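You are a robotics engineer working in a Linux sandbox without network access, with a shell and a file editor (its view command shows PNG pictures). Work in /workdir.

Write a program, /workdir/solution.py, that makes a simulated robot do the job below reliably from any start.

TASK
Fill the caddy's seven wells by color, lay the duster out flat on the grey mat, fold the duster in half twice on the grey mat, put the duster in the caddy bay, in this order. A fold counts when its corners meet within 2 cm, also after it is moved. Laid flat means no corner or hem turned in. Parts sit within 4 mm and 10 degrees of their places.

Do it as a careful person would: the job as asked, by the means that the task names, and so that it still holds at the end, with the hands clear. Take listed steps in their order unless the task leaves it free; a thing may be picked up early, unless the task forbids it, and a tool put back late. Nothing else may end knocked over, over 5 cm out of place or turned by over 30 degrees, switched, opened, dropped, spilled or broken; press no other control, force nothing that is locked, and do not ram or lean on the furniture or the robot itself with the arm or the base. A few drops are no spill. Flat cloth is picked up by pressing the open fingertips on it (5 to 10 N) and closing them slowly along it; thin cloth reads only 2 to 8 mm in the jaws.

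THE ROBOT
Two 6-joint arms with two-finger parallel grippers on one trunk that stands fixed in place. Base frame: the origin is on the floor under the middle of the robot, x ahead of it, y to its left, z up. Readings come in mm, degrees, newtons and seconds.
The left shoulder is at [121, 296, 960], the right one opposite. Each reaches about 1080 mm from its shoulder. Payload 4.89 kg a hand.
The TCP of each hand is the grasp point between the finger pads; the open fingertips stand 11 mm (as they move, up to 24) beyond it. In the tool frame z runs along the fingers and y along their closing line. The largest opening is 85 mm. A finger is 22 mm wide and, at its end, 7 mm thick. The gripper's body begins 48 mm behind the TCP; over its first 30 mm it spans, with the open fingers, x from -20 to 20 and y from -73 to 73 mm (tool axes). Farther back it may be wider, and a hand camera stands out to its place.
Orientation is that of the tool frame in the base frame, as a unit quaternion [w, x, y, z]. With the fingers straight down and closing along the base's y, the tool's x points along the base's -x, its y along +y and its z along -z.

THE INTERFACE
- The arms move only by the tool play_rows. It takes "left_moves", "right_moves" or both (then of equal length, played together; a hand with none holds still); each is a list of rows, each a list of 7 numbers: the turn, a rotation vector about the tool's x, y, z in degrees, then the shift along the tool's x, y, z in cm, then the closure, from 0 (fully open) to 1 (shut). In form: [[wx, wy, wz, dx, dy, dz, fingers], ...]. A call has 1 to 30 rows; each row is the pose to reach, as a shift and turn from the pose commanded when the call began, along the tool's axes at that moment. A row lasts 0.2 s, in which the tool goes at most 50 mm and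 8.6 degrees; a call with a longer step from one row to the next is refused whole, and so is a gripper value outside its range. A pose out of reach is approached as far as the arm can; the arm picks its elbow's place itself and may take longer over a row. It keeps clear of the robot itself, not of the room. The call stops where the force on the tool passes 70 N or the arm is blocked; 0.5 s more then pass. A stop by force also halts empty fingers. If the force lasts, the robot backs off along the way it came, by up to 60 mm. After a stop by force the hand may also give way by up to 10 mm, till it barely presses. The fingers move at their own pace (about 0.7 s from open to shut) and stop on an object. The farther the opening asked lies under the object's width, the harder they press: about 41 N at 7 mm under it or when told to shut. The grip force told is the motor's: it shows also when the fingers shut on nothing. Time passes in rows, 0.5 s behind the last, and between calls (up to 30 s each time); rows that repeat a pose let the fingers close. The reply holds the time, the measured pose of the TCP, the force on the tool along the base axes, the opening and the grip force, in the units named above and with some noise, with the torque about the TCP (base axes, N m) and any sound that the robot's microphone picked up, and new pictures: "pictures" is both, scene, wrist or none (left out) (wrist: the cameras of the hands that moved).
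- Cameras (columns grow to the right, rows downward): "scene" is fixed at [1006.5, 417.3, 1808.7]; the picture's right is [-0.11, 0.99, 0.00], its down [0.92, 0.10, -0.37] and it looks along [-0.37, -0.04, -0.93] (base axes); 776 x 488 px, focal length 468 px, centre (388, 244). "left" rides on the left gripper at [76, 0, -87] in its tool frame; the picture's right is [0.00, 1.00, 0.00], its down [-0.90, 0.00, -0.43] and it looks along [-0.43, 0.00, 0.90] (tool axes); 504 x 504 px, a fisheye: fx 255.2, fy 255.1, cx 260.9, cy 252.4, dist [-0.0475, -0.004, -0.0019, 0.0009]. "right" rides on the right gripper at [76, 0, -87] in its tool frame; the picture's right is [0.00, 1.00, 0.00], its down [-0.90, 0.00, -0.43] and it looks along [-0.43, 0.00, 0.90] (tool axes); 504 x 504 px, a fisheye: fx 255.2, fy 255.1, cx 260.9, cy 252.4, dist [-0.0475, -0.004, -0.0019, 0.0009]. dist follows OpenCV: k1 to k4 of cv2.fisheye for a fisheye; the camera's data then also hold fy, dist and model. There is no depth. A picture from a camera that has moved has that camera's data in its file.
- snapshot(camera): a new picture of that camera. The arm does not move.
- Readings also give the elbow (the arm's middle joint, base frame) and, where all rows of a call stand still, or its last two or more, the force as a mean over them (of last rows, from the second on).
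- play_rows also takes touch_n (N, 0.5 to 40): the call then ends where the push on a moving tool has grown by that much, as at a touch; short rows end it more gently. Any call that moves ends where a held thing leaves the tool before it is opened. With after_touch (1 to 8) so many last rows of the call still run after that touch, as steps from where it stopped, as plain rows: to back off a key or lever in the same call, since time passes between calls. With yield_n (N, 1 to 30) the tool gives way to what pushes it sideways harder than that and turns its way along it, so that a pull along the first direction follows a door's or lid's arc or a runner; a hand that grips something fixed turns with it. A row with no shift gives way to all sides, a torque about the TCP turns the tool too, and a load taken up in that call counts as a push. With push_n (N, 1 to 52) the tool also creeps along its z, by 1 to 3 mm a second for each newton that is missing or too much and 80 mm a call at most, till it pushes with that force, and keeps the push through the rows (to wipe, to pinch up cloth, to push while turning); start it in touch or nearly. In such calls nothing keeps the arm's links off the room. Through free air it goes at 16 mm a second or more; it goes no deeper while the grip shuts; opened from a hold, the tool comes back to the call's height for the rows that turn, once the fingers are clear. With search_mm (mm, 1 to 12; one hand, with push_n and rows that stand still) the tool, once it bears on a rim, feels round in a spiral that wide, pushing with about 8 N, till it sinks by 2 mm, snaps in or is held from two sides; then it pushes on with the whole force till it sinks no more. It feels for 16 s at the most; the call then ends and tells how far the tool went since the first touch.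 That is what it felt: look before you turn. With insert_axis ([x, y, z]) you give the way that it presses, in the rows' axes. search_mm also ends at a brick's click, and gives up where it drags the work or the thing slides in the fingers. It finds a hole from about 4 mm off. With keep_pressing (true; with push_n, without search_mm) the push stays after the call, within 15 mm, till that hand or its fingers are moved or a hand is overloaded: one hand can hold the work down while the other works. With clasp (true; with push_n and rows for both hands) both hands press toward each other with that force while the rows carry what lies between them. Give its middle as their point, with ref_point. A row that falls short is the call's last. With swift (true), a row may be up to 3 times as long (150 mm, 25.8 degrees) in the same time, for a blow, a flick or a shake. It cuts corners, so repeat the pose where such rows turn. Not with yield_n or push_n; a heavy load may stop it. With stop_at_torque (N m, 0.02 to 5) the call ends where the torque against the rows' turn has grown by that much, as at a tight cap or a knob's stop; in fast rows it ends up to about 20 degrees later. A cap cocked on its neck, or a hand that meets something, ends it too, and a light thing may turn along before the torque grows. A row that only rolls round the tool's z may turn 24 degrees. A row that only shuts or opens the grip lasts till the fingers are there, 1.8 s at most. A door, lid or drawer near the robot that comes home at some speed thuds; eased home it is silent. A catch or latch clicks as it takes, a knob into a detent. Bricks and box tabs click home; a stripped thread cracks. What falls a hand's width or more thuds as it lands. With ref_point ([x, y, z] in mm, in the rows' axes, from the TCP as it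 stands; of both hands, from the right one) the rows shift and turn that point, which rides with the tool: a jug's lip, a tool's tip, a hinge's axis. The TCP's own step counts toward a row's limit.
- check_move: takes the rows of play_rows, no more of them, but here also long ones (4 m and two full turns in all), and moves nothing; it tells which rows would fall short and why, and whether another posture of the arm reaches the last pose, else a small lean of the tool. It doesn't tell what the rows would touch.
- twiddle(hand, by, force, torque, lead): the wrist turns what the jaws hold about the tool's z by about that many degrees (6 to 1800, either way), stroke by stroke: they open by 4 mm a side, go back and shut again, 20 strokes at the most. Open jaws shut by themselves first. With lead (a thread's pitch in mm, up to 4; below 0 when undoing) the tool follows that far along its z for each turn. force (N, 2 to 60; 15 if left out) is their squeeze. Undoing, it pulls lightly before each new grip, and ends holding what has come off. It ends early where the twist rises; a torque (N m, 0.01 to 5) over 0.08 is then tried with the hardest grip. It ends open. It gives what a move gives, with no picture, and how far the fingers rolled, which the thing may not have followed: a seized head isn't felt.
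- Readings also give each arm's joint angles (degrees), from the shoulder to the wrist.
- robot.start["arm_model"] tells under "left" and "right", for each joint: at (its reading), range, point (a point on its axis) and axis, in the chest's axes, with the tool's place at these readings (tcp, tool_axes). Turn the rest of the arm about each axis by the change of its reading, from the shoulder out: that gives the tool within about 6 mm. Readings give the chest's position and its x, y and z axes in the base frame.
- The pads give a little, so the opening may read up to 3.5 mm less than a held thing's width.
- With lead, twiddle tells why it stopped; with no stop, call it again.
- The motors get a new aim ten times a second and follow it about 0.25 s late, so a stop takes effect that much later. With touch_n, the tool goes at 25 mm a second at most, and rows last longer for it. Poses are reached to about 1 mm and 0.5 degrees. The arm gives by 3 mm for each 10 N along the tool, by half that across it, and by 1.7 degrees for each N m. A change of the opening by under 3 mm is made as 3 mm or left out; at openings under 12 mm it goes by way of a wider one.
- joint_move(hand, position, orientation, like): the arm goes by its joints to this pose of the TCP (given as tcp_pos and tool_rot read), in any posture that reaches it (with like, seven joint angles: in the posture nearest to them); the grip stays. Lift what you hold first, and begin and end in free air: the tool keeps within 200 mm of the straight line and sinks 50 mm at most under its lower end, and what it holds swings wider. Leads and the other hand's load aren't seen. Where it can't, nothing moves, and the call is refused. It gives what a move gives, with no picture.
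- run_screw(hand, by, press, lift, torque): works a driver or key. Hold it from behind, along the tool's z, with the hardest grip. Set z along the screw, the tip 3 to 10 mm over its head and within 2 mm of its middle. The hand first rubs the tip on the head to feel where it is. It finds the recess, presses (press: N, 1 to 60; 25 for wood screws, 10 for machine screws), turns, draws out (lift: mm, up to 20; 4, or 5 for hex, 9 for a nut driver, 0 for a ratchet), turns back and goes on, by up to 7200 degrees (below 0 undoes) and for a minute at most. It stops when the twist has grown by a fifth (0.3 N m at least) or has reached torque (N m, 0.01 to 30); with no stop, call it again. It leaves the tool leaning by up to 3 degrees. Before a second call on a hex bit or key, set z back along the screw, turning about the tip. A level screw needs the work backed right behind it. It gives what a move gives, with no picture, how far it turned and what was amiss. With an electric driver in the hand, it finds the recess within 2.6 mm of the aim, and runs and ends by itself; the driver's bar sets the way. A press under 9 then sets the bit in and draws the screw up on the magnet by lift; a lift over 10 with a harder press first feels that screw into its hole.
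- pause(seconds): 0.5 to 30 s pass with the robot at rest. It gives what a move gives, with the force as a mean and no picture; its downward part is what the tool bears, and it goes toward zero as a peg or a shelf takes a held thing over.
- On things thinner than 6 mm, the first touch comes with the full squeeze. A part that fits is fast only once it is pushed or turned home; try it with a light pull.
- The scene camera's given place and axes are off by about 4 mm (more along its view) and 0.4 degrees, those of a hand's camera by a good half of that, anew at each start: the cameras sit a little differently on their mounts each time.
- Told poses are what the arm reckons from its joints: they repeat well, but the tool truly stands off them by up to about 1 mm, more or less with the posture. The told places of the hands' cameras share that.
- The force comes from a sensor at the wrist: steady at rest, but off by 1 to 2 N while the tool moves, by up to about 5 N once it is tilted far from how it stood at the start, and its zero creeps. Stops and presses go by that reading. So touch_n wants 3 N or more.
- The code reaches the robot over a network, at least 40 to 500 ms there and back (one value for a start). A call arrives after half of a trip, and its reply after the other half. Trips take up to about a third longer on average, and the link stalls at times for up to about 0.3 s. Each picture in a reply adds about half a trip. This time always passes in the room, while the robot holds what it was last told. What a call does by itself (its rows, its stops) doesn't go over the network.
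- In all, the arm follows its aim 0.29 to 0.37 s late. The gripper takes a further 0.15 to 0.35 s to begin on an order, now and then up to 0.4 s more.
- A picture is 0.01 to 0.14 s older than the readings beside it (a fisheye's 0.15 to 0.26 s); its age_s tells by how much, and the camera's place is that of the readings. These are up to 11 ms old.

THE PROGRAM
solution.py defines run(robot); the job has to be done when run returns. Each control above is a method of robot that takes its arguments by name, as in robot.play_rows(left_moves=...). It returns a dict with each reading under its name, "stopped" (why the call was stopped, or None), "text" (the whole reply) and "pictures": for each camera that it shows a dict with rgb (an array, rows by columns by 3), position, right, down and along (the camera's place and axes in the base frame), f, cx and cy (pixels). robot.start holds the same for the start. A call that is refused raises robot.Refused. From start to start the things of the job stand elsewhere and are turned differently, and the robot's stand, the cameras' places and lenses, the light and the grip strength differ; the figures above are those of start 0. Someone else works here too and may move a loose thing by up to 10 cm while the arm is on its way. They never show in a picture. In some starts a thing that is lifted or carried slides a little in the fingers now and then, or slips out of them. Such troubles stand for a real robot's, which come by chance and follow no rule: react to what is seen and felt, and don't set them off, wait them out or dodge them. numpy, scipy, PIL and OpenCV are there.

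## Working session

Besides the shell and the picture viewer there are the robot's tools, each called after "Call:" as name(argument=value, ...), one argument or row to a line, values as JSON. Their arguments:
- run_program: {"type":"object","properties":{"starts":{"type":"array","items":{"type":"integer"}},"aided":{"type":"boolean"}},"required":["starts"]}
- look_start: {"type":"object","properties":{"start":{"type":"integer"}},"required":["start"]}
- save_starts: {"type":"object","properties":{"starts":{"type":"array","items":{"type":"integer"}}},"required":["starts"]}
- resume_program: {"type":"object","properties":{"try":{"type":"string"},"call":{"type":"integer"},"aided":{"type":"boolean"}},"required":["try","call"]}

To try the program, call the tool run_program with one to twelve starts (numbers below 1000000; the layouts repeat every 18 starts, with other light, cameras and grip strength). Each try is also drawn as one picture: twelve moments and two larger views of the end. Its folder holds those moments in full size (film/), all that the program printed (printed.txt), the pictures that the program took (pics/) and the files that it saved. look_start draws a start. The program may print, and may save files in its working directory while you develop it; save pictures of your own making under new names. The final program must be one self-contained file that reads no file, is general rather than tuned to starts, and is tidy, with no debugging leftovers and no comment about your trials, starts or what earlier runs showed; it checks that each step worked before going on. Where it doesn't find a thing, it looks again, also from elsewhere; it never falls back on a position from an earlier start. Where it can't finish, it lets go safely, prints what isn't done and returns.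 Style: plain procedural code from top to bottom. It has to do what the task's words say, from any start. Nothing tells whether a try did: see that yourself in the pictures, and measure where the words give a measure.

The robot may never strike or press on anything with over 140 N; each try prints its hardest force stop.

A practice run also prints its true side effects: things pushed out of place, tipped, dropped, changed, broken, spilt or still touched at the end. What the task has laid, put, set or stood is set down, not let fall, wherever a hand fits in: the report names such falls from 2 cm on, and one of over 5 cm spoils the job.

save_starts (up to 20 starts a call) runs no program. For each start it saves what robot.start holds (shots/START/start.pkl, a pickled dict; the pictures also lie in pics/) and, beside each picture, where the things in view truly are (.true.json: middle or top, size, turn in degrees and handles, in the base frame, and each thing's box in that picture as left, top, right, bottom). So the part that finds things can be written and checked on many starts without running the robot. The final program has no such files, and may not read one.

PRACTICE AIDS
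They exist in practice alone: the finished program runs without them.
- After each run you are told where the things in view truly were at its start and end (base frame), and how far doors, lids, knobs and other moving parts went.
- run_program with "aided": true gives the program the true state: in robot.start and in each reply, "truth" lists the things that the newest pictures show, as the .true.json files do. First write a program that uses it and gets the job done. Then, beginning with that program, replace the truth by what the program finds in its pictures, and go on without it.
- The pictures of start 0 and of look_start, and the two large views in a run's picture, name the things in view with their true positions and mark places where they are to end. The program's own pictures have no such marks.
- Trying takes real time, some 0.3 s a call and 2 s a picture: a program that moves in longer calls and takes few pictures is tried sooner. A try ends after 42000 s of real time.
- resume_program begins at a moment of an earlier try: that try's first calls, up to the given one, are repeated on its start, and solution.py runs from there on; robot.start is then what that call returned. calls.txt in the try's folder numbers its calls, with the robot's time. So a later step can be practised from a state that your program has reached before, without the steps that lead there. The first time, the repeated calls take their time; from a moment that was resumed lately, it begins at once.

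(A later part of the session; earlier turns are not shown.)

View /workdir/my/a.png

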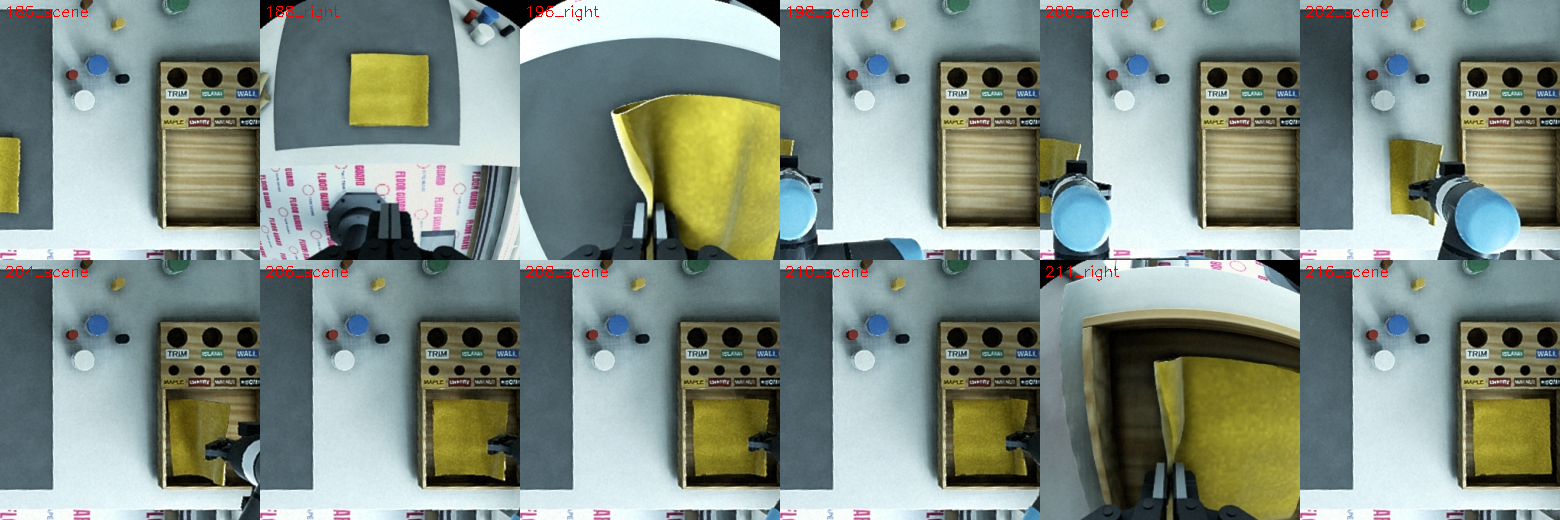

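```bash
cd /workdir/dev; wc -l *.py; cat core.py
```

```text
  113 aid.py
  533 cloth.py
  156 core.py
   45 dbg.py
    8 e1.py
    9 e2.py
   16 e3.py
    8 e4.py
   31 e5.py
   35 e6.py
    6 e7.py
   92 kin.py
   11 last.py
   20 lib.py
  425 parts.py
   10 pv.py
   12 sc.py
  130 see.py
   20 show.py
   12 t1.py
    8 t2.py
   30 t3.py
   26 t3b.py
    9 t3c.py
   16 t4.py
   10 t5.py
    6 t6.py
   18 t7.py
   18 t8.py
   14 t9.py
   15 t_det.py
   30 util.py
    7 v.py
    7 wr.py
 1906 total
import itertools

import cv2
import numpy as np
from scipy import ndimage
from scipy.optimize import least_squares, linear_sum_assignment
from scipy.spatial.transform import Rotation

HANDS = ('left', 'right')
UP = np.array([0.0, 0.0, 1.0])
LENS = np.array([76.0, 0.0, -87.0])        # hand camera, tool frame
TABLE, MAT_TOP = 720.0, 722.0
MAT_HALF = np.array([200.0, 220.0])
WALLS = np.array([715.0, 345.0])           # at the bench's end and behind it, from the mat's middle
ARM_RADIUS = 65.0
HAND_BULK = np.array([[85.0, 0.0, -92.0], [0.0, 62.0, -58.0], [0.0, -62.0, -58.0]])

S = {}                                     # robot, newest readings and what has been found


class Trouble(Exception):
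    """A step that can't be finished."""


# ---------------------------------------------------------------- geometry

def unit(v):
    v = np.asarray(v, float)
    return v / (np.linalg.norm(v) + 1e-12)


def dist(a, b):
    return np.linalg.norm(np.asarray(a)[..., :2] - np.asarray(b)[..., :2], axis=-1)


def at(xy, z):
    return np.array([xy[0], xy[1], z], float)


def heading(deg):
    return np.array([np.cos(np.radians(deg)), np.sin(np.radians(deg))])


def bearing(v):
    return float(np.degrees(np.arctan2(v[1], v[0])))


def wrap(deg):
    return (deg + 180.0) % 360.0 - 180.0


def axes(deg):
    """Rows: the x and y directions of a frame turned by `deg`."""
    return np.array([heading(deg), heading(deg + 90.0)])


def turn(axis, deg):
    x, y, z = unit(axis)
    K = np.array([[0.0, -z, y], [z, 0.0, -x], [-y, x, 0.0]])
    return np.eye(3) + np.sin(np.radians(deg)) * K + (1.0 - np.cos(np.radians(deg))) * K @ K


def tool_rot(yaw, tilt=0.0):
    """Fingers down, camera behind them as seen along `yaw`, fingertips swung forward by `tilt`."""
    return turn(UP, yaw) @ turn([0, 1, 0], 180.0 - tilt)


def reach_rot(yaw, tilt):
    """Fingertips swung toward `yaw` by `tilt`, with the camera above them."""
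    return tool_rot(yaw + 180.0, -tilt)


# ---------------------------------------------------------------- readings and moves, in the bench's frame

def to_bench(p):
    return S['bench'] @ (np.asarray(p, float) - S['origin'])


def note(reply):
    S['now'].update({k: v for k, v in reply.items() if k != 'pictures'})
    return reply


def pose(hand):
    w, x, y, z = S['now'][hand + '_tool_rot']
    return to_bench(S['now'][hand + '_tcp_pos']), S['bench'] @ Rotation.from_quat([x, y, z, w]).as_matrix()


def width(hand):
    return S['now'][hand + '_grip_width']


def force(hand):
    return S['bench'] @ S['now'][hand + '_force']


def closure(opening):
    return float(np.clip(1.0 - opening / 85.0, 0.0, 1.0))


def finger_length(opening):
    """How far the fingertips stand beyond the TCP."""
    return float(np.interp(opening, [0, 20, 42, 60, 85], [23.5, 23.3, 21.8, 18.5, 10.7]))


def sample(hand, stops, speed):
    """Poses and openings, one for each row, along straight legs through `stops` (place, rotation, opening, rows)."""
    p, R = pose(hand)
    w = S['opening'][hand]
    rows = []
    for stop in stops:
        q, Q, v, n = (old if new is None else new for old, new in zip((p, R, w, 1), (*stop, None, None, None)))
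        spin = Rotation.from_matrix(R.T @ Q).as_rotvec()
        n = int(np.ceil(max(n, np.linalg.norm(q - p) / (0.2 * speed), np.degrees(np.linalg.norm(spin)) / 8.0)))
        rows += [(p + t * (q - p), R @ Rotation.from_rotvec(t * spin).as_matrix(), w + t * (v - w)) for t in np.arange(1, n + 1) / n]
        p, R, w = q, Q, v
    return rows


def play(tracks, **options):
    """Plays the rows of one or both hands; tells whether they all ran."""
    n = max(len(track) for track in tracks.values())
    for first in range(0, n, 30):
        moves = {}
        for hand, track in tracks.items():
            p, R = pose(hand)
            rows = (track + [track[-1]] * n)[first:min(first + 30, n)]
            moves[hand + '_moves'] = [[*np.degrees(Rotation.from_matrix(R.T @ Q).as_rotvec()).tolist(), *(R.T @ (q - p) / 10).tolist(), closure(w)]
                                      for q, Q, w in rows]
            S['opening'][hand] = rows[-1][2]
        reply = note(S['robot'].play_rows(**moves, **options))
        if reply['stopped'] or 'short by' in reply['text']:
            if not options: log('SHORT', (reply['stopped'] or '')[:70], [l[-130:] for l in reply['text'].split('\n') if 'short by' in l]) #DBG
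            return False
    return True


def move(hand, *stops, speed=220.0, **options):
    return play({hand: sample(hand, stops, speed)}, **options)


def placed(pic):
    """A picture with its camera's place and axes in the bench's frame."""
    return {**pic, 'position': to_bench(pic['position']), **{k: S['bench'] @ pic[k] for k in ('right', 'down', 'along')}}


def snap(camera):
    pic = placed(note(S['robot'].snapshot(camera=camera))['pictures'][camera])
    pic['position'] = pic['position'] + S['lens_shift'][camera] @ [pic['right'], pic['down'], pic['along']]
    return pic


def begin(robot):
    S.update(robot=robot, now=dict(robot.start), origin=np.zeros(3), bench=np.eye(3), arms=read_arms(robot.start))
    S['opening'] = {hand: width(hand) for hand in HANDS}
    S['lens_shift'] = {camera: np.zeros(3) for camera in (*HANDS, 'scene')}
```

```bash
cd /workdir/dev; cat cloth.py
```

```text
# ---------------------------------------------------------------- seeing the duster

SIDE = 298.0                               # of the flat duster
NEAREST_PINCH = 385.0                      # to a shoulder: a folded arm doesn't press evenly


def yellowness(rgb):
    return np.nan_to_num((rgb[..., :2].min(-1) - rgb[..., 2]) / (rgb[..., :2].max(-1) + 20.0))


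def disc(radius):
    return cv2.getStructuringElement(cv2.MORPH_ELLIPSE, (2 * radius + 1, 2 * radius + 1))


def duster_outline(pic, z=MAT_TOP + 2.0):
    """Points 1 mm apart round the largest strongly yellow patch of the bench, counter-clockwise; None if there is none."""
    grid = plan_grid((130.0, 10.0), (560.0, 330.0), 1.0)
    yellow = cv2.GaussianBlur(yellowness(colours(pic, grid, z)), (0, 0), 1.0)
    if np.sum(yellow > 0.36) < 1500:
        return None
    level = np.percentile(yellow[yellow > 0.36], 75)
    core = cv2.morphologyEx(np.uint8(yellow > 0.66 * level), cv2.MORPH_OPEN, disc(2))
    mask = cv2.morphologyEx(cv2.dilate(core, disc(4)) & (yellow > 0.42 * level), cv2.MORPH_CLOSE, disc(2))
    rings = cv2.findContours(mask, cv2.RETR_EXTERNAL, cv2.CHAIN_APPROX_NONE)[0]
    if not rings:
        return None
    column, row = max(rings, key=cv2.contourArea)[::-1, 0].T
    ring = ndimage.gaussian_filter1d(grid[row, column], 1.5, axis=0, mode='wrap')
    run = np.cumsum(dist(ring, np.roll(ring, 1, 0)))
    return np.column_stack([np.interp(np.arange(run[-1]), run, c, period=run[-1]) for c in ring.T])


def share(ring):
    """How much of the flat duster an outline covers."""
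    return cv2.contourArea(np.float32(ring)) / SIDE ** 2


def cross(a, b):
    return a[..., 0] * b[..., 1] - a[..., 1] * b[..., 0]


def stretch(ring, first, last):
    return np.roll(ring, -first, 0)[:(last - first) % len(ring) + 1]


def line_through(points):
    along, spot = cv2.fitLine(np.float32(points), cv2.DIST_HUBER, 1.0, 0.01, 0.01).reshape(2, 2).astype(float)
    return spot, along * np.sign(along @ (points[-1] - points[0]) + 1e-9)


def meeting(a, b):
    return a[0] + a[1] * cross(b[0] - a[0], b[1]) / (cross(a[1], b[1]) + 1e-9)


def four_corners(ring):
    """Where the four sides of a roughly square-cornered outline meet, counter-clockwise."""
    marks = np.sort(cv2.convexHull(np.float32(ring[::4]), returnPoints=False)[:, 0]) * 4
    hull = ring[marks]
    spans = cross(hull[None, :, None] - hull[:, None, None], hull[None, None, :] - hull[:, None, None])
    i, j = np.unravel_index((spans.max(2) - spans.min(2)).argmax(), spans.shape[:2])
    marks = np.sort(marks[[i, spans[i, j].argmin(), j, spans[i, j].argmax()]])
    sides = [stretch(ring, a, b) for a, b in zip(marks, np.roll(marks, -1))]
    lines = [line_through(side[len(side) // 12:len(side) - len(side) // 12]) for side in sides]
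    return np.array([meeting(lines[k - 1], lines[k]) for k in range(4)])


def likely_corners(ring):
    """Points of an outline that may be corners of the cloth: how unlike one each is, its index, and the directions of its two hems."""
    onward, back = (np.roll(ring, -step, 0) - ring for step in (30, -30))
    angle = np.degrees(np.arctan2(cross(onward, back), np.sum(onward * back, 1))) % 360.0
    found = []
    for k in np.flatnonzero((ndimage.minimum_filter1d(angle, 61, mode='wrap') == angle) & (angle < 135.0)):
        hems = stretch(ring, k + 10, k + 70), stretch(ring, k - 70, k - 10)[::-1]
        lines = [line_through(hem) for hem in hems]
        bent = sum(abs(cross(hem - spot, along)).max() for hem, (spot, along) in zip(hems, lines))
        skew = abs(wrap(bearing(lines[1][1]) - bearing(lines[0][1]) - 90.0))
        found.append((min(bent / 5.0, 2.0) + skew / 15.0 + min(dist(meeting(*lines), ring[k]) / 15.0, 1.5), k, lines[0][1], lines[1][1]))
    return found


def hem_at(pic, spot, outward):
    """Where the yellow ends on a line through `spot`."""
    grid = plan_grid(spot, (30.0, 8.0), 0.5, bearing(outward))
    profile = yellowness(colours(pic, grid, MAT_TOP + 1.0)).mean(0)
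    return grid[16, np.convolve(profile, [-1, -1, -1, -1, 0, 1, 1, 1, 1], 'valid').argmax() + 4]


def survey():
    """The duster's outline with both hands drawn back."""
    for hand in HANDS + HANDS:
        park(hand)
    ring = duster_outline(snap('scene'))
    dbg_cloth('survey') #DBG
    for spot in [(0.0, -60.0), (300.0, -60.0), (0.0, 160.0), (300.0, 160.0)]:
        if ring is not None and share(ring) > 0.08:
            return ring
        ring = duster_outline(without_hand(look_from(S['lead'], np.array(spot), 1090.0, 0.0)))
        park(S['lead'])
    raise Trouble('the duster is not to be seen')


def measure(centre, yaw, z):
    """The duster's outline seen from above along `yaw`, which makes it truest across that line."""
    hand, height = S['lead'], 1100.0
    views = [(at(centre[:2] - 0.2 * (height - TABLE) * heading(a), height) - reach_rot(a, 8.0) @ LENS, reach_rot(a, 8.0)) for a in (yaw, yaw + 180.0)]
    views += [(at(centre[:2] + 0.2 * (height - TABLE) * heading(a), height) - tool_rot(a, 8.0) @ LENS, tool_rot(a, 8.0)) for a in (yaw, yaw + 180.0)]
    views = [view for view in views if margin(hand, *view) > 0.0]
    if views:
        travel(hand, *views[0], 0.0)
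    ring = duster_outline(without_hand(look(hand) if views else look_from(hand, centre, height, 0.0)), z)
    park(hand)
    return ring


# ---------------------------------------------------------------- planning for one or both hands

def tip_pose(tip, R, opening=0.0):
    """The TCP's place with the fingertips over `tip` and their lowest edge at its height."""
    return tip - finger_length(opening) * R[:, 2] + 11.0 * abs(R[2, 0]) * UP


def arm_gap(poses):
    """The least gap between the two arms, taken as chains of balls."""
    chains = []
    for hand, (p, R) in poses.items():
        base, elbow, fore, neck, wrist, _ = posture(hand, p, R)[2]
        side, flange = neck - fore, p - 110.0 * R[:, 2]
        links = [(base + side, elbow + side, 70.0), (elbow, fore, 50.0), (neck, wrist, 50.0), (wrist, flange, 50.0), (flange, p, 30.0), (flange, p + R @ LENS, 30.0)]
        chains.append(np.concatenate([np.linspace([*a, radius], [*b, radius], 12) for a, b, radius in links]))
    a, b = chains[0][:, None], chains[-1]
    return np.min(np.linalg.norm(a[..., :3] - b[:, :3], axis=2) - a[..., 3] - b[:, 3]) if len(chains) > 1 else np.inf


def reaching(hand, tip, R, opening=0.0):
    """TCP and rotation that bring the fingertips to `tip`, swung outward as far as the reach asks for, and that swing
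    (degrees; infinite if none does). Near the bench both fingertips stay at one height."""
    low = tip[2] < MAT_TOP + 20.0
    axis = np.cross(at(tip - shoulder(hand), 0.0), UP)
    axis = R[:, 1] * np.sign(R[:, 1] @ axis + 1e-9) if low else axis
    for swing in range(0, 58, 3):
        Q = turn(axis, swing) @ R
        if min(margin(hand, tip_pose(tip + rise * UP, Q), Q) for rise in (0.0, 70.0 * low)) > 6.0:
            return tip_pose(tip, Q, opening), Q, swing
    return tip_pose(tip, R, opening), R, np.inf


def splayed(tip, yaw, other):
    """The tool's rotation along `yaw`, leaning away from the other hand's fingertips where they are close."""
    return tool_rot(yaw, np.clip((240.0 - dist(tip, other)) / 5.0, 0.0, 22.0) * np.sign(heading(yaw) @ (other - tip)[:2]))


def plan_ways(ways, leans=None):
    """Fingertip places and rotations along each hand's way, a list of places and closing directions that begins with the pinch;
    None if the arms can't go there. `leans` may give, by hand, the tilt to keep toward the left of the closing direction."""
    choices = []
    for (hand, way), other in zip(ways.items(), reversed(ways.values())):
        choices.append([])
        for side in (90.0, -90.0):
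            track = [(tip, tool_rot(closing + side, leans[hand] * side / 90.0) if leans else splayed(tip, closing + side, near)) for (tip, closing), (near, _) in zip(way, other)]
            poses = [reaching(hand, *stop) for stop in track]
            swings, rolls = np.array([(swing, posture(hand, p, R)[1]) for p, R, swing in poses]).T
            if swings.max() < np.inf and np.all(abs(np.diff(rolls)) < 150.0) and dist(way[0][0], shoulder(hand)) > NEAREST_PINCH:
                choices[-1].append((swings.max() + 2 * swings[0] + abs(rolls).max() / 10, track, [stop[:2] for stop in poses]))
    for combination in sorted(itertools.product(*choices), key=lambda c: sum(choice[0] for choice in c)):
        if all(arm_gap(dict(zip(ways, poses))) > 12.0 for poses in zip(*[choice[2] for choice in combination])):
            return dict(zip(ways, [choice[1] for choice in combination]))
    return None


def bar_ways(grips, route):
    """Ways for two hands that hold the ends of a line of cloth. `grips` gives each hand's pinch as place and closing direction,
    `route` the line's middle, height, bearing from the left hand to the right, and length."""
    ways = {}
    for hand, sign in zip(HANDS, (-0.5, 0.5)):
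        xy, closing = grips[hand]
        ways[hand] = [(at(xy, MAT_TOP), closing)]
        across = 90.0 * np.sign(wrap(closing - route[0][2]))
        ways[hand] += [(at(middle + sign * length * heading(yaw), MAT_TOP + z), yaw + across) for middle, z, yaw, length in route]
    return ways


def swung(grips, height, start, yaw):
    """A route that lifts a line of cloth to this height and takes it, turning, to a new place."""
    line = grips['right'][0] - grips['left'][0]
    middle, length = (grips['right'][0] + grips['left'][0]) / 2, np.linalg.norm(line)
    turning = wrap(yaw - bearing(line))
    steps = [(0.0, 60.0), (0.25, height), (0.5, height), (0.75, height), (1.0, height)]
    return [(middle + t * (start - middle), z, bearing(line) + t * turning, length) for t, z in steps]


# ---------------------------------------------------------------- handling cloth

def together(*legs, speed=150.0, **options):
    """Moves hands in step. Each leg gives, by hand, (place, rotation, opening) and the least number of rows."""
    now = {hand: (*pose(hand), S['opening'][hand]) for stops, _ in legs for hand in stops}
    tracks = {hand: [] for hand in now}
    for stops, rows in legs:
        for hand, old in now.items():
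            now[hand] = p, R, _ = [a if b is None else b for a, b in zip(old, (*stops.get(hand, ()), None, None, None))]
            rows = max(rows, np.linalg.norm(p - old[0]) / (0.2 * speed), np.degrees(Rotation.from_matrix(old[1].T @ R).magnitude()) / 8.0)
        for hand in now:
            tracks[hand].append((*now[hand], np.ceil(rows)))
    return play({hand: sample(hand, track, speed) for hand, track in tracks.items()}, **options)


def shifted(hands, shift):
    return {hand: (pose(hand)[0] + shift,) for hand in hands}


def opened(hands, opening):
    return {hand: (None, None, opening) for hand in hands}


def has_cloth(hands):
    return all(width(hand) > 0.8 for hand in hands)


def press(grips, opening, push=7.5):
    """Sets the open fingertips on the cloth, at a place and with a rotation for each hand."""
    over = lambda z: {hand: (tip_pose(at(xy, MAT_TOP + z), R, opening), R, opening) for hand, (xy, R) in grips.items()}
    together((over(22.0), 2), (over(7.0), 3))
    together((opened(grips, opening), 7), push_n=push)


def gather(hands, push=7.5):
    """Closes the pressed fingers slowly along the cloth and eases off."""
    if not together((opened(hands, 0.0), 9), ({}, 2), push_n=push) and 'force' not in (S['now']['stopped'] or ''):
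        together((opened(hands, 0.0), 1), ({}, 3), push_n=push)
    log('  gathered', [(round(force(hand)[2], 1), width(hand)) for hand in hands], S['now']['stopped'] or '') #DBG
    together((shifted(hands, 6.0 * UP), 2), ({}, 2))
    return has_cloth(hands)


def follow(tracks, first, last=None, speed=130.0):
    """Takes the held cloth along a part of the planned tracks, keeping each hand as far off its track as it is now.
    Tells whether the cloth is still in the fingers."""
    off = {hand: track[first - 1][1].T @ at(fingertips(hand) - track[first - 1][0], 0.0) for hand, track in tracks.items()}
    legs = [({hand: reaching(hand, tip + at(R @ off[hand], 0.0), R)[:2] for hand, (tip, R) in zip(tracks, stops)}, 1) for stops in zip(*tracks.values())]
    arrived = together(*legs[first:last], speed=speed)
    if not arrived: log('LOST', [width(hand) for hand in HANDS]) #DBG
    return has_cloth(tracks) and (arrived or together(legs[first:last][-1], speed=speed) or has_cloth(tracks))


def fingertips(hand):
    p, R = pose(hand)
    return p + finger_length(S['opening'][hand]) * R[:, 2]


def rise_clear(hands):
    """Lifts the empty hands off the bench, drawing the right one aside where the arms would meet."""
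    together((shifted(hands, 26.0 * UP), 3))
    (p, R), left = pose('right'), pose('left')
    if arm_gap({'left': left, 'right': (p + 70.0 * UP, R)}) < 25.0:
        aside = [p + at(120.0 * heading(yaw), 15.0) for yaw in range(0, 360, 30)]
        move('right', (max(aside, key=lambda q: min(arm_gap({'left': left, 'right': (q, R)}), 3.0 * margin('right', q, R))), R))
    together((shifted(hands, 35.0 * UP), 2))


def let_go(hands, opening=30.0):
    """Lowers whatever is still held to the bench, opens and rises."""
    for hand in hands:
        tip = fingertips(hand)
        if has_cloth([hand]) and S['opening'][hand] == 0.0 and tip[2] > MAT_TOP + 35.0:
            move(hand, reaching(hand, at(np.clip(tip[:2], -130.0, 130.0), MAT_TOP + 25.0), pose(hand)[1])[:2], speed=130.0)
    together((opened(hands, opening), 3), ({}, 2))
    rise_clear(hands)


def stroke(hand, start, end, R, opening):
    """Sweeps the fingertips just over the cloth, which lays down what stands up, and rises."""
    (p, P, _), (q, Q, _) = (reaching(hand, at(xy, MAT_TOP + 3.5), R, opening) for xy in (start, end))
    move(hand, (p + 10.0 * UP, P), (p, P, None, 3), (q, Q, None, 11))
    move(hand, (pose(hand)[0] + 55.0 * UP, None))


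def pinch_corners(tracks, corners):
    """Looks at each corner from close above, corrects the aim by what it sees, and pinches."""
    grips = {}
    for hand, (corner, inward) in corners.items():
        xy, R = tracks[hand][0][0][:2], reaching(hand, *tracks[hand][0])[1]
        travel(hand, tip_pose(at(xy, MAT_TOP + 70.0), R), R, 85.0)
        ring = duster_outline(look(hand))
        near = [] if ring is None else ring[dist(ring, corner) < 28.0]
        if len(near) < 20:
            return False
        seen = near[np.argmin(near @ inward)]
        log('  corner', hand, corner, seen - corner) #DBG
        grips[hand] = xy + seen - corner, R
    press(grips, 45.0)
    return gather(list(grips))


# ---------------------------------------------------------------- laying the duster flat

def drag_by_corner(ring, corners):
    """Draws the duster across the mat by one corner, which opens it out behind."""
    hand, goal = S['lead'], np.array([-110.0, -10.0] if ring[:, 0].mean() > 50.0 else [230.0, -70.0])
    ahead = unit(goal - ring.mean(0))
    for _, k, onward, back in sorted(corners, key=lambda c: c[0] - ring[c[1]] @ ahead / 40.0):
        inward = unit(onward + back)
        hem, across = sorted((onward, back), key=lambda along: -along @ ahead)
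        xy, closing = ring[k] + 31.0 * hem + 13.0 * across, bearing(hem)
        trailing = closing + wrap(bearing(-ahead) - bearing(inward))
        way = [(at(xy, MAT_TOP), closing), (at(xy + 25.0 * ahead, MAT_TOP + 60.0), closing), (at(xy + 0.35 * (goal - xy), MAT_TOP + 70.0), trailing)]
        way += [(at(goal - short * ahead, MAT_TOP + z), trailing) for short, z in ((30.0, 65.0), (-5.0, 35.0), (0.0, 18.0))]
        tracks = plan_ways({hand: way})
        if tracks:
            log('drag', ring[k], closing) #DBG
            if pinch_corners(tracks, {hand: (ring[k], inward)}):
                follow(tracks, 1)
            let_go([hand], 45.0)
            return


def plan_lay(ring, a, b):
    """Tracks that hang the duster from two corners and lay it out on the mat, the corners by hand, and the way that it is drawn."""
    yaw, centre = (-80.0, np.array([14.0, -30.0])) if S['oblique'] else (0.0, np.array([0.0, -48.0]))
    ahead = heading(yaw - 90.0 if S['oblique'] else yaw + 90.0)
    end = centre + (SIDE / 2 - 37.0) * ahead
    ends = [(ring[a[1]], a[2], heading(bearing(a[2]) + 90.0)), (ring[b[1]], b[3], heading(bearing(b[3]) - 90.0))]
    ends.sort(key=lambda e: e[0] @ heading(yaw))
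    grips = {hand: (corner + 16.0 * along + 15.0 * inward, bearing(inward)) for hand, (corner, along, inward) in zip(HANDS, ends)}
    route = swung(grips, 300.0, end - 305.0 * ahead, yaw)
    route += [(end - back * ahead, z, route[-1][2], SIDE - 36.0) for back, z in ((305.0, 300.0), (275.0, 250.0), (80.0, 80.0), (10.0, 25.0), (0.0, 15.0))]
    return plan_ways(bar_ways(grips, route)), {hand: (e[0], unit(e[1] + e[2])) for hand, e in zip(HANDS, ends)}, ahead


def hem_flaw(ring, a, b):
    """How unlike one whole hem the outline is between two corners. A short one must have a notch, where a pleat ends."""
    chord, hem = ring[b[1]] - ring[a[1]], stretch(ring, a[1], b[1])
    slack, aside = SIDE - np.linalg.norm(chord), cross(hem - hem[0], unit(chord))
    hull = cv2.convexHull(np.float32([*hem, hem.mean(0) + 200.0 * heading(bearing(chord) + 90.0)]))
    notch = max(cv2.pointPolygonTest(hull, tuple(point), True) for point in hem[::3])
    return a[0] + b[0] + max(slack / np.interp(notch, [4.0, 9.0], [20.0, 100.0]), -slack / 4.0 - 2.0) + aside.max() / 20.0 + 9.0 * (slack > 175.0)


def lay_by_hem(ring, corners):
    """Hangs the duster from the two likeliest ends of a hem and lays it on the mat; False if no such hem is in reach."""
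    pairs = sorted(((hem_flaw(ring, a, b), a, b) for a, b in itertools.permutations(corners, 2)), key=lambda pair: pair[0])
    log('pairs', [(round(c, 1), ring[a[1]].round(), ring[b[1]].round()) for c, a, b in pairs[:3]]) #DBG
    for flaw, a, b in pairs:
        tracks, held, ahead = plan_lay(ring, a, b) if flaw < 13.0 else (None, None, None)
        if tracks:
            if pinch_corners(tracks, held) and follow(tracks, 1, 6):
                together(({hand: reaching(hand, *track[6])[:2] for hand, track in tracks.items()}, 8), touch_n=7.0)
                log('  taut', dist(fingertips('left'), fingertips('right')).round(), force('left'), force('right'), width('left'), width('right')) #DBG
                if follow(tracks, 7):
                    middle = (fingertips('left') + fingertips('right'))[:2] / 2
                    for hand in HANDS:
                        xy = fingertips(hand)[:2]
                        move(hand, (None, None, 60.0, 4), (None, None, None, 2))
                        stroke(hand, xy, xy + 60.0 * ahead + 12.0 * unit(xy - middle), tracks[hand][-1][1], 60.0)
                        park(hand, 35.0 * (S['oblique'] and hand == 'left'))
                    return True
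            let_go(HANDS, 45.0)
            return True
    return False


def on_mat(points):
    return bool((abs(points) < MAT_HALF - 2.0).all())


def corner_lack(ring):
    """The corners that an outline's sides make, and how far it stays from each."""
    quad = four_corners(ring)
    return quad, np.array([dist(ring, corner).min() for corner in quad])


def smooth_corners(ring):
    """Strokes each curled corner outward with shut fingers."""
    quad, lack = corner_lack(ring)
    curled = [k for k in range(4) if lack[k] > 4.0]
    for hand in sorted(HANDS, key=lambda h: h != S['lead']):
        for k in list(curled):
            outward = unit(quad[k] - quad.mean(0))
            ends = quad[k] - (lack[k] + 45.0) * outward, quad[k] + 8.0 * outward
            tracks = plan_ways({hand: [(at(xy, MAT_TOP), bearing(outward)) for xy in ends]})
            if tracks:
                p, R, _ = reaching(hand, *tracks[hand][0])
                travel(hand, p + 60.0 * UP, R, 0.0)
                stroke(hand, *ends, tracks[hand][0][1], 0.0)
                curled.remove(k)
        park(hand)


def lies_flat(ring):
    if share(ring) < 0.88:
        return False
    quad, lack = corner_lack(ring)
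    sides = dist(quad, np.roll(quad, -1, 0))
    dent = max(cv2.pointPolygonTest(np.float32(quad), tuple(point), True) for point in ring[::5])
    log('flat?', round(share(ring), 3), sides.round(), np.round(lack, 1), round(dent, 1)) #DBG
    return share(ring) > 0.945 and sides.min() > SIDE - 13.0 and max(lack) < 7.0 and dent < 7.0 and on_mat(ring)


def lay_flat():
    """Drags, hangs and strokes the duster till it lies flat on the mat; tells its outline."""
    chance, strokes = np.random.default_rng(int(S['now']['clock'])), 0
    for attempt in range(V.get('tries', 16)):
        ring = survey()
        if lies_flat(ring):
            return ring
        if strokes < 2 and share(ring) > 0.925 and on_mat(ring) and 4.0 < corner_lack(ring)[1].max() < 20.0:
            smooth_corners(ring)
            strokes += 1
            continue
        strokes = 0
        corners = [(flaw + min(attempt / 4, 2.0) * chance.random(), *rest) for flaw, *rest in likely_corners(ring)]
        log('share', round(share(ring), 2), [(round(c[0], 1), ring[c[1]].round()) for c in corners]) #DBG
        if share(ring) < 0.42 or not lay_by_hem(ring, corners):
            drag_by_corner(ring, corners)
    raise Trouble('the duster does not lie flat')


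# ---------------------------------------------------------------- folding and stowing

def midline(ring, yaw):
    """The middles of the two opposite sides of an outline that lie along `yaw`, in that order."""
    quad = four_corners(ring)
    middles = (quad + np.roll(quad, -1, 0)) / 2
    k = np.argmin(middles @ heading(yaw))
    return middles[k], middles[k - 2]


def plan_fold(grips, end, yaw, ahead, steps, leans=None):
    """Tracks that lift the cloth by its middle line till both halves hang, trail them along `ahead` through `steps`
    (way left, height), and lay that line down along `yaw` at about `end`."""
    for aside, askew in sorted(itertools.product((0.0, -15.0, 15.0), (0.0, 5.0, -5.0, 10.0, -10.0)), key=lambda o: abs(o[0]) / 3 + abs(o[1])):
        onward, goal = heading(ahead + askew), end + aside * heading(yaw)
        route = swung(grips, 165.0, goal - (steps[0][0] + 5.0) * onward, yaw + askew)
        route += [(goal - back * onward, z, *route[-1][2:]) for back, z in (*steps, (20.0, 22.0), (0.0, 12.0))]
        tracks = plan_ways(bar_ways(grips, route), leans)
        if tracks:
            log('  plan', aside, askew) #DBG
            return tracks
    return None


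def fold_once(ring):
    """Lifts the flat duster by the middles of two opposite hems and lays it down doubled, the lower half a little longer."""
    a, b = midline(ring, -90.0 * S['oblique'])
    ring = measure((a + b) / 2, bearing(b - a), MAT_TOP + 2.0)
    if ring is None or share(ring) < 0.9:
        return False
    a, b = midline(ring, bearing(b - a))
    log('fold 1', a, b); dbg_cloth('flat') #DBG
    along = unit(b - a)
    grips = {'left': (a + 25.0 * along, bearing(along) + 90.0), 'right': (b - 25.0 * along, bearing(along) + 90.0)}
    tracks = plan_fold(grips, np.array([40.0 * S['oblique'], -228.0]), 0.0, -90.0, [(230.0, 122.0), (130.0, 92.0)])
    if not tracks:
        return False
    grips = {hand: (grips[hand][0], reaching(hand, *tracks[hand][0])[1]) for hand in HANDS}
    for hand, (xy, R) in grips.items():
        travel(hand, tip_pose(at(xy, MAT_TOP + 70.0), R), R, 43.0)
    press(grips, 43.0)
    done = gather(HANDS) and follow(tracks, 1)
    let_go(HANDS)
    return done


def fold_again(ring):
    """Pinches the doubled duster at the middle of its crease, where the smooth bench lets both layers slide, and raises
    them into an arch; the other hand takes that at the loose hems. Both then hang it and lay it down in four."""
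    crease, hem = midline(ring, 90.0)
    ring = measure((hem + crease) / 2, bearing(hem - crease), MAT_TOP + 4.0)
    if ring is None or share(ring) < 0.4:
        return False
    crease, hem = midline(ring, bearing(hem - crease))
    log('fold 2', crease, hem); dbg_cloth('doubled') #DBG
    far, near = sorted(HANDS, key=lambda hand: hand != S['lead'])
    along, opening = unit(hem - crease), V.get('w', 48.0)
    grips = {near: (crease + V.get('o', 20.0) * along, bearing(along) - 90.0), far: (crease + V.get('n', 124.0) * along, bearing(along) - 90.0)}
    for lean in (6.0, 12.0, 18.0, 24.0):
        tracks = plan_fold(grips, np.array([130.0, -110.0]), 90.0 if far == 'right' else -90.0, 0.0, [(260.0, 125.0), (150.0, 93.0)], {near: 18.0, far: -lean})
        if tracks:
            break
    else:
        return False
    grips = {hand: (grips[hand][0], reaching(hand, *tracks[hand][0])[1]) for hand in (far, near)}
    log('  leans', [np.degrees(np.arccos(-R[2, 2])).round() for _, R in grips.values()]) #DBG
    over = lambda hand, z, w=0.0: (tip_pose(at(grips[hand][0], MAT_TOP + z), grips[hand][1], w), grips[hand][1], w)
    travel(far, *over(far, 80.0, 75.0))
    travel(near, *over(near, 70.0, opening))
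    press({near: grips[near]}, opening)
    dbg_diff('pressed', near) #DBG
    done = gather([near])
    dbg_diff('gathered', far) #DBG
    if done:
        move(near, over(near, V.get('h', 50.0)), over(near, 16.0), speed=80.0)
        dbg_diff('arched', far) #DBG
        move(far, over(far, 9.0, 75.0), *[over(far, 9.0, w) for w in (55.0, 35.0, 15.0, 0.0)], (None, None, None, 1), speed=80.0)
        dbg_diff('taken', far) #DBG
        done = has_cloth(HANDS) and follow(tracks, 1, 6)
    dbg_cloth('hanging', near); snap(far) #DBG
    done = done and follow(tracks, 6, 8)
    dbg_cloth('trailing', far) #DBG
    done = done and follow(tracks, 8)
    dbg_cloth('down', far) #DBG
    let_go(HANDS)
    return done


def stow(ring):
    """Takes the folded duster by the middle of its last fold and draws it over the wall into the bay."""
    hand = S['lead']
    back, front = midline(ring, 8.0)
    ring = measure((back + front) / 2, bearing(front - back) + 90.0, MAT_TOP + 6.0)
    quad = four_corners(ring)
    k = np.argmax((quad + np.roll(quad, -1, 0)) @ heading(8.0))
    fold, closing = (quad[k] + quad[k - 3]) / 2, bearing(quad[k - 3] - quad[k]) - 90.0
    outward, bay, yaw = heading(closing), on_caddy(BAY), closing + (S['caddy'][1] - closing + 45.0) % 90.0 - 45.0
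    pin, ahead = fold - 30.0 * outward, heading(yaw)
    way = [(at(pin, MAT_TOP), closing), (at(pin + 5.0 * outward, MAT_TOP + 45.0), closing), (at(pin + 50.0 * outward, MAT_TOP + 100.0), closing)]
    way += [(at(bay + step * ahead, WELL_FLOOR + z), yaw) for step, z in ((-170.0, 96.0), (-10.0, 96.0), (45.0, 50.0), (58.0, 22.0), (56.0, 12.0))]
    tracks = plan_ways({hand: way})
    log('stow', quad); dbg_cloth('packet') #DBG
    R = turn(np.cross(UP, at(outward, 0.0)), 4.0) @ reaching(hand, *tracks[hand][0])[1]
    centred = lambda opening: pin + opening / 2 * outward
    travel(hand, tip_pose(at(centred(52.0), MAT_TOP + 70.0), R), R, 52.0)
    press({hand: (centred(52.0), R)}, 52.0, 7.0)
    z = pose(hand)[0][2]
    move(hand, *[(at(tip_pose(at(centred(w), z), R, w), z), R, w, 2) for w in np.linspace(46.0, 0.0, 9)], (None, None, 0.0, 2), push_n=7.0)
    move(hand, (None, None, 0.0, 3), push_n=7.0)
    dbg_cloth('scooped', hand) #DBG
    done = has_cloth([hand])
    for k in range(1, 8): #DBG
        done = done and follow(tracks, k, k + 1, speed=100.0); dbg_cloth('leg %d' % k, 'scene') #DBG
    dbg_cloth('in bay', hand) #DBG
    let_go([hand], 26.0)
    return done
```

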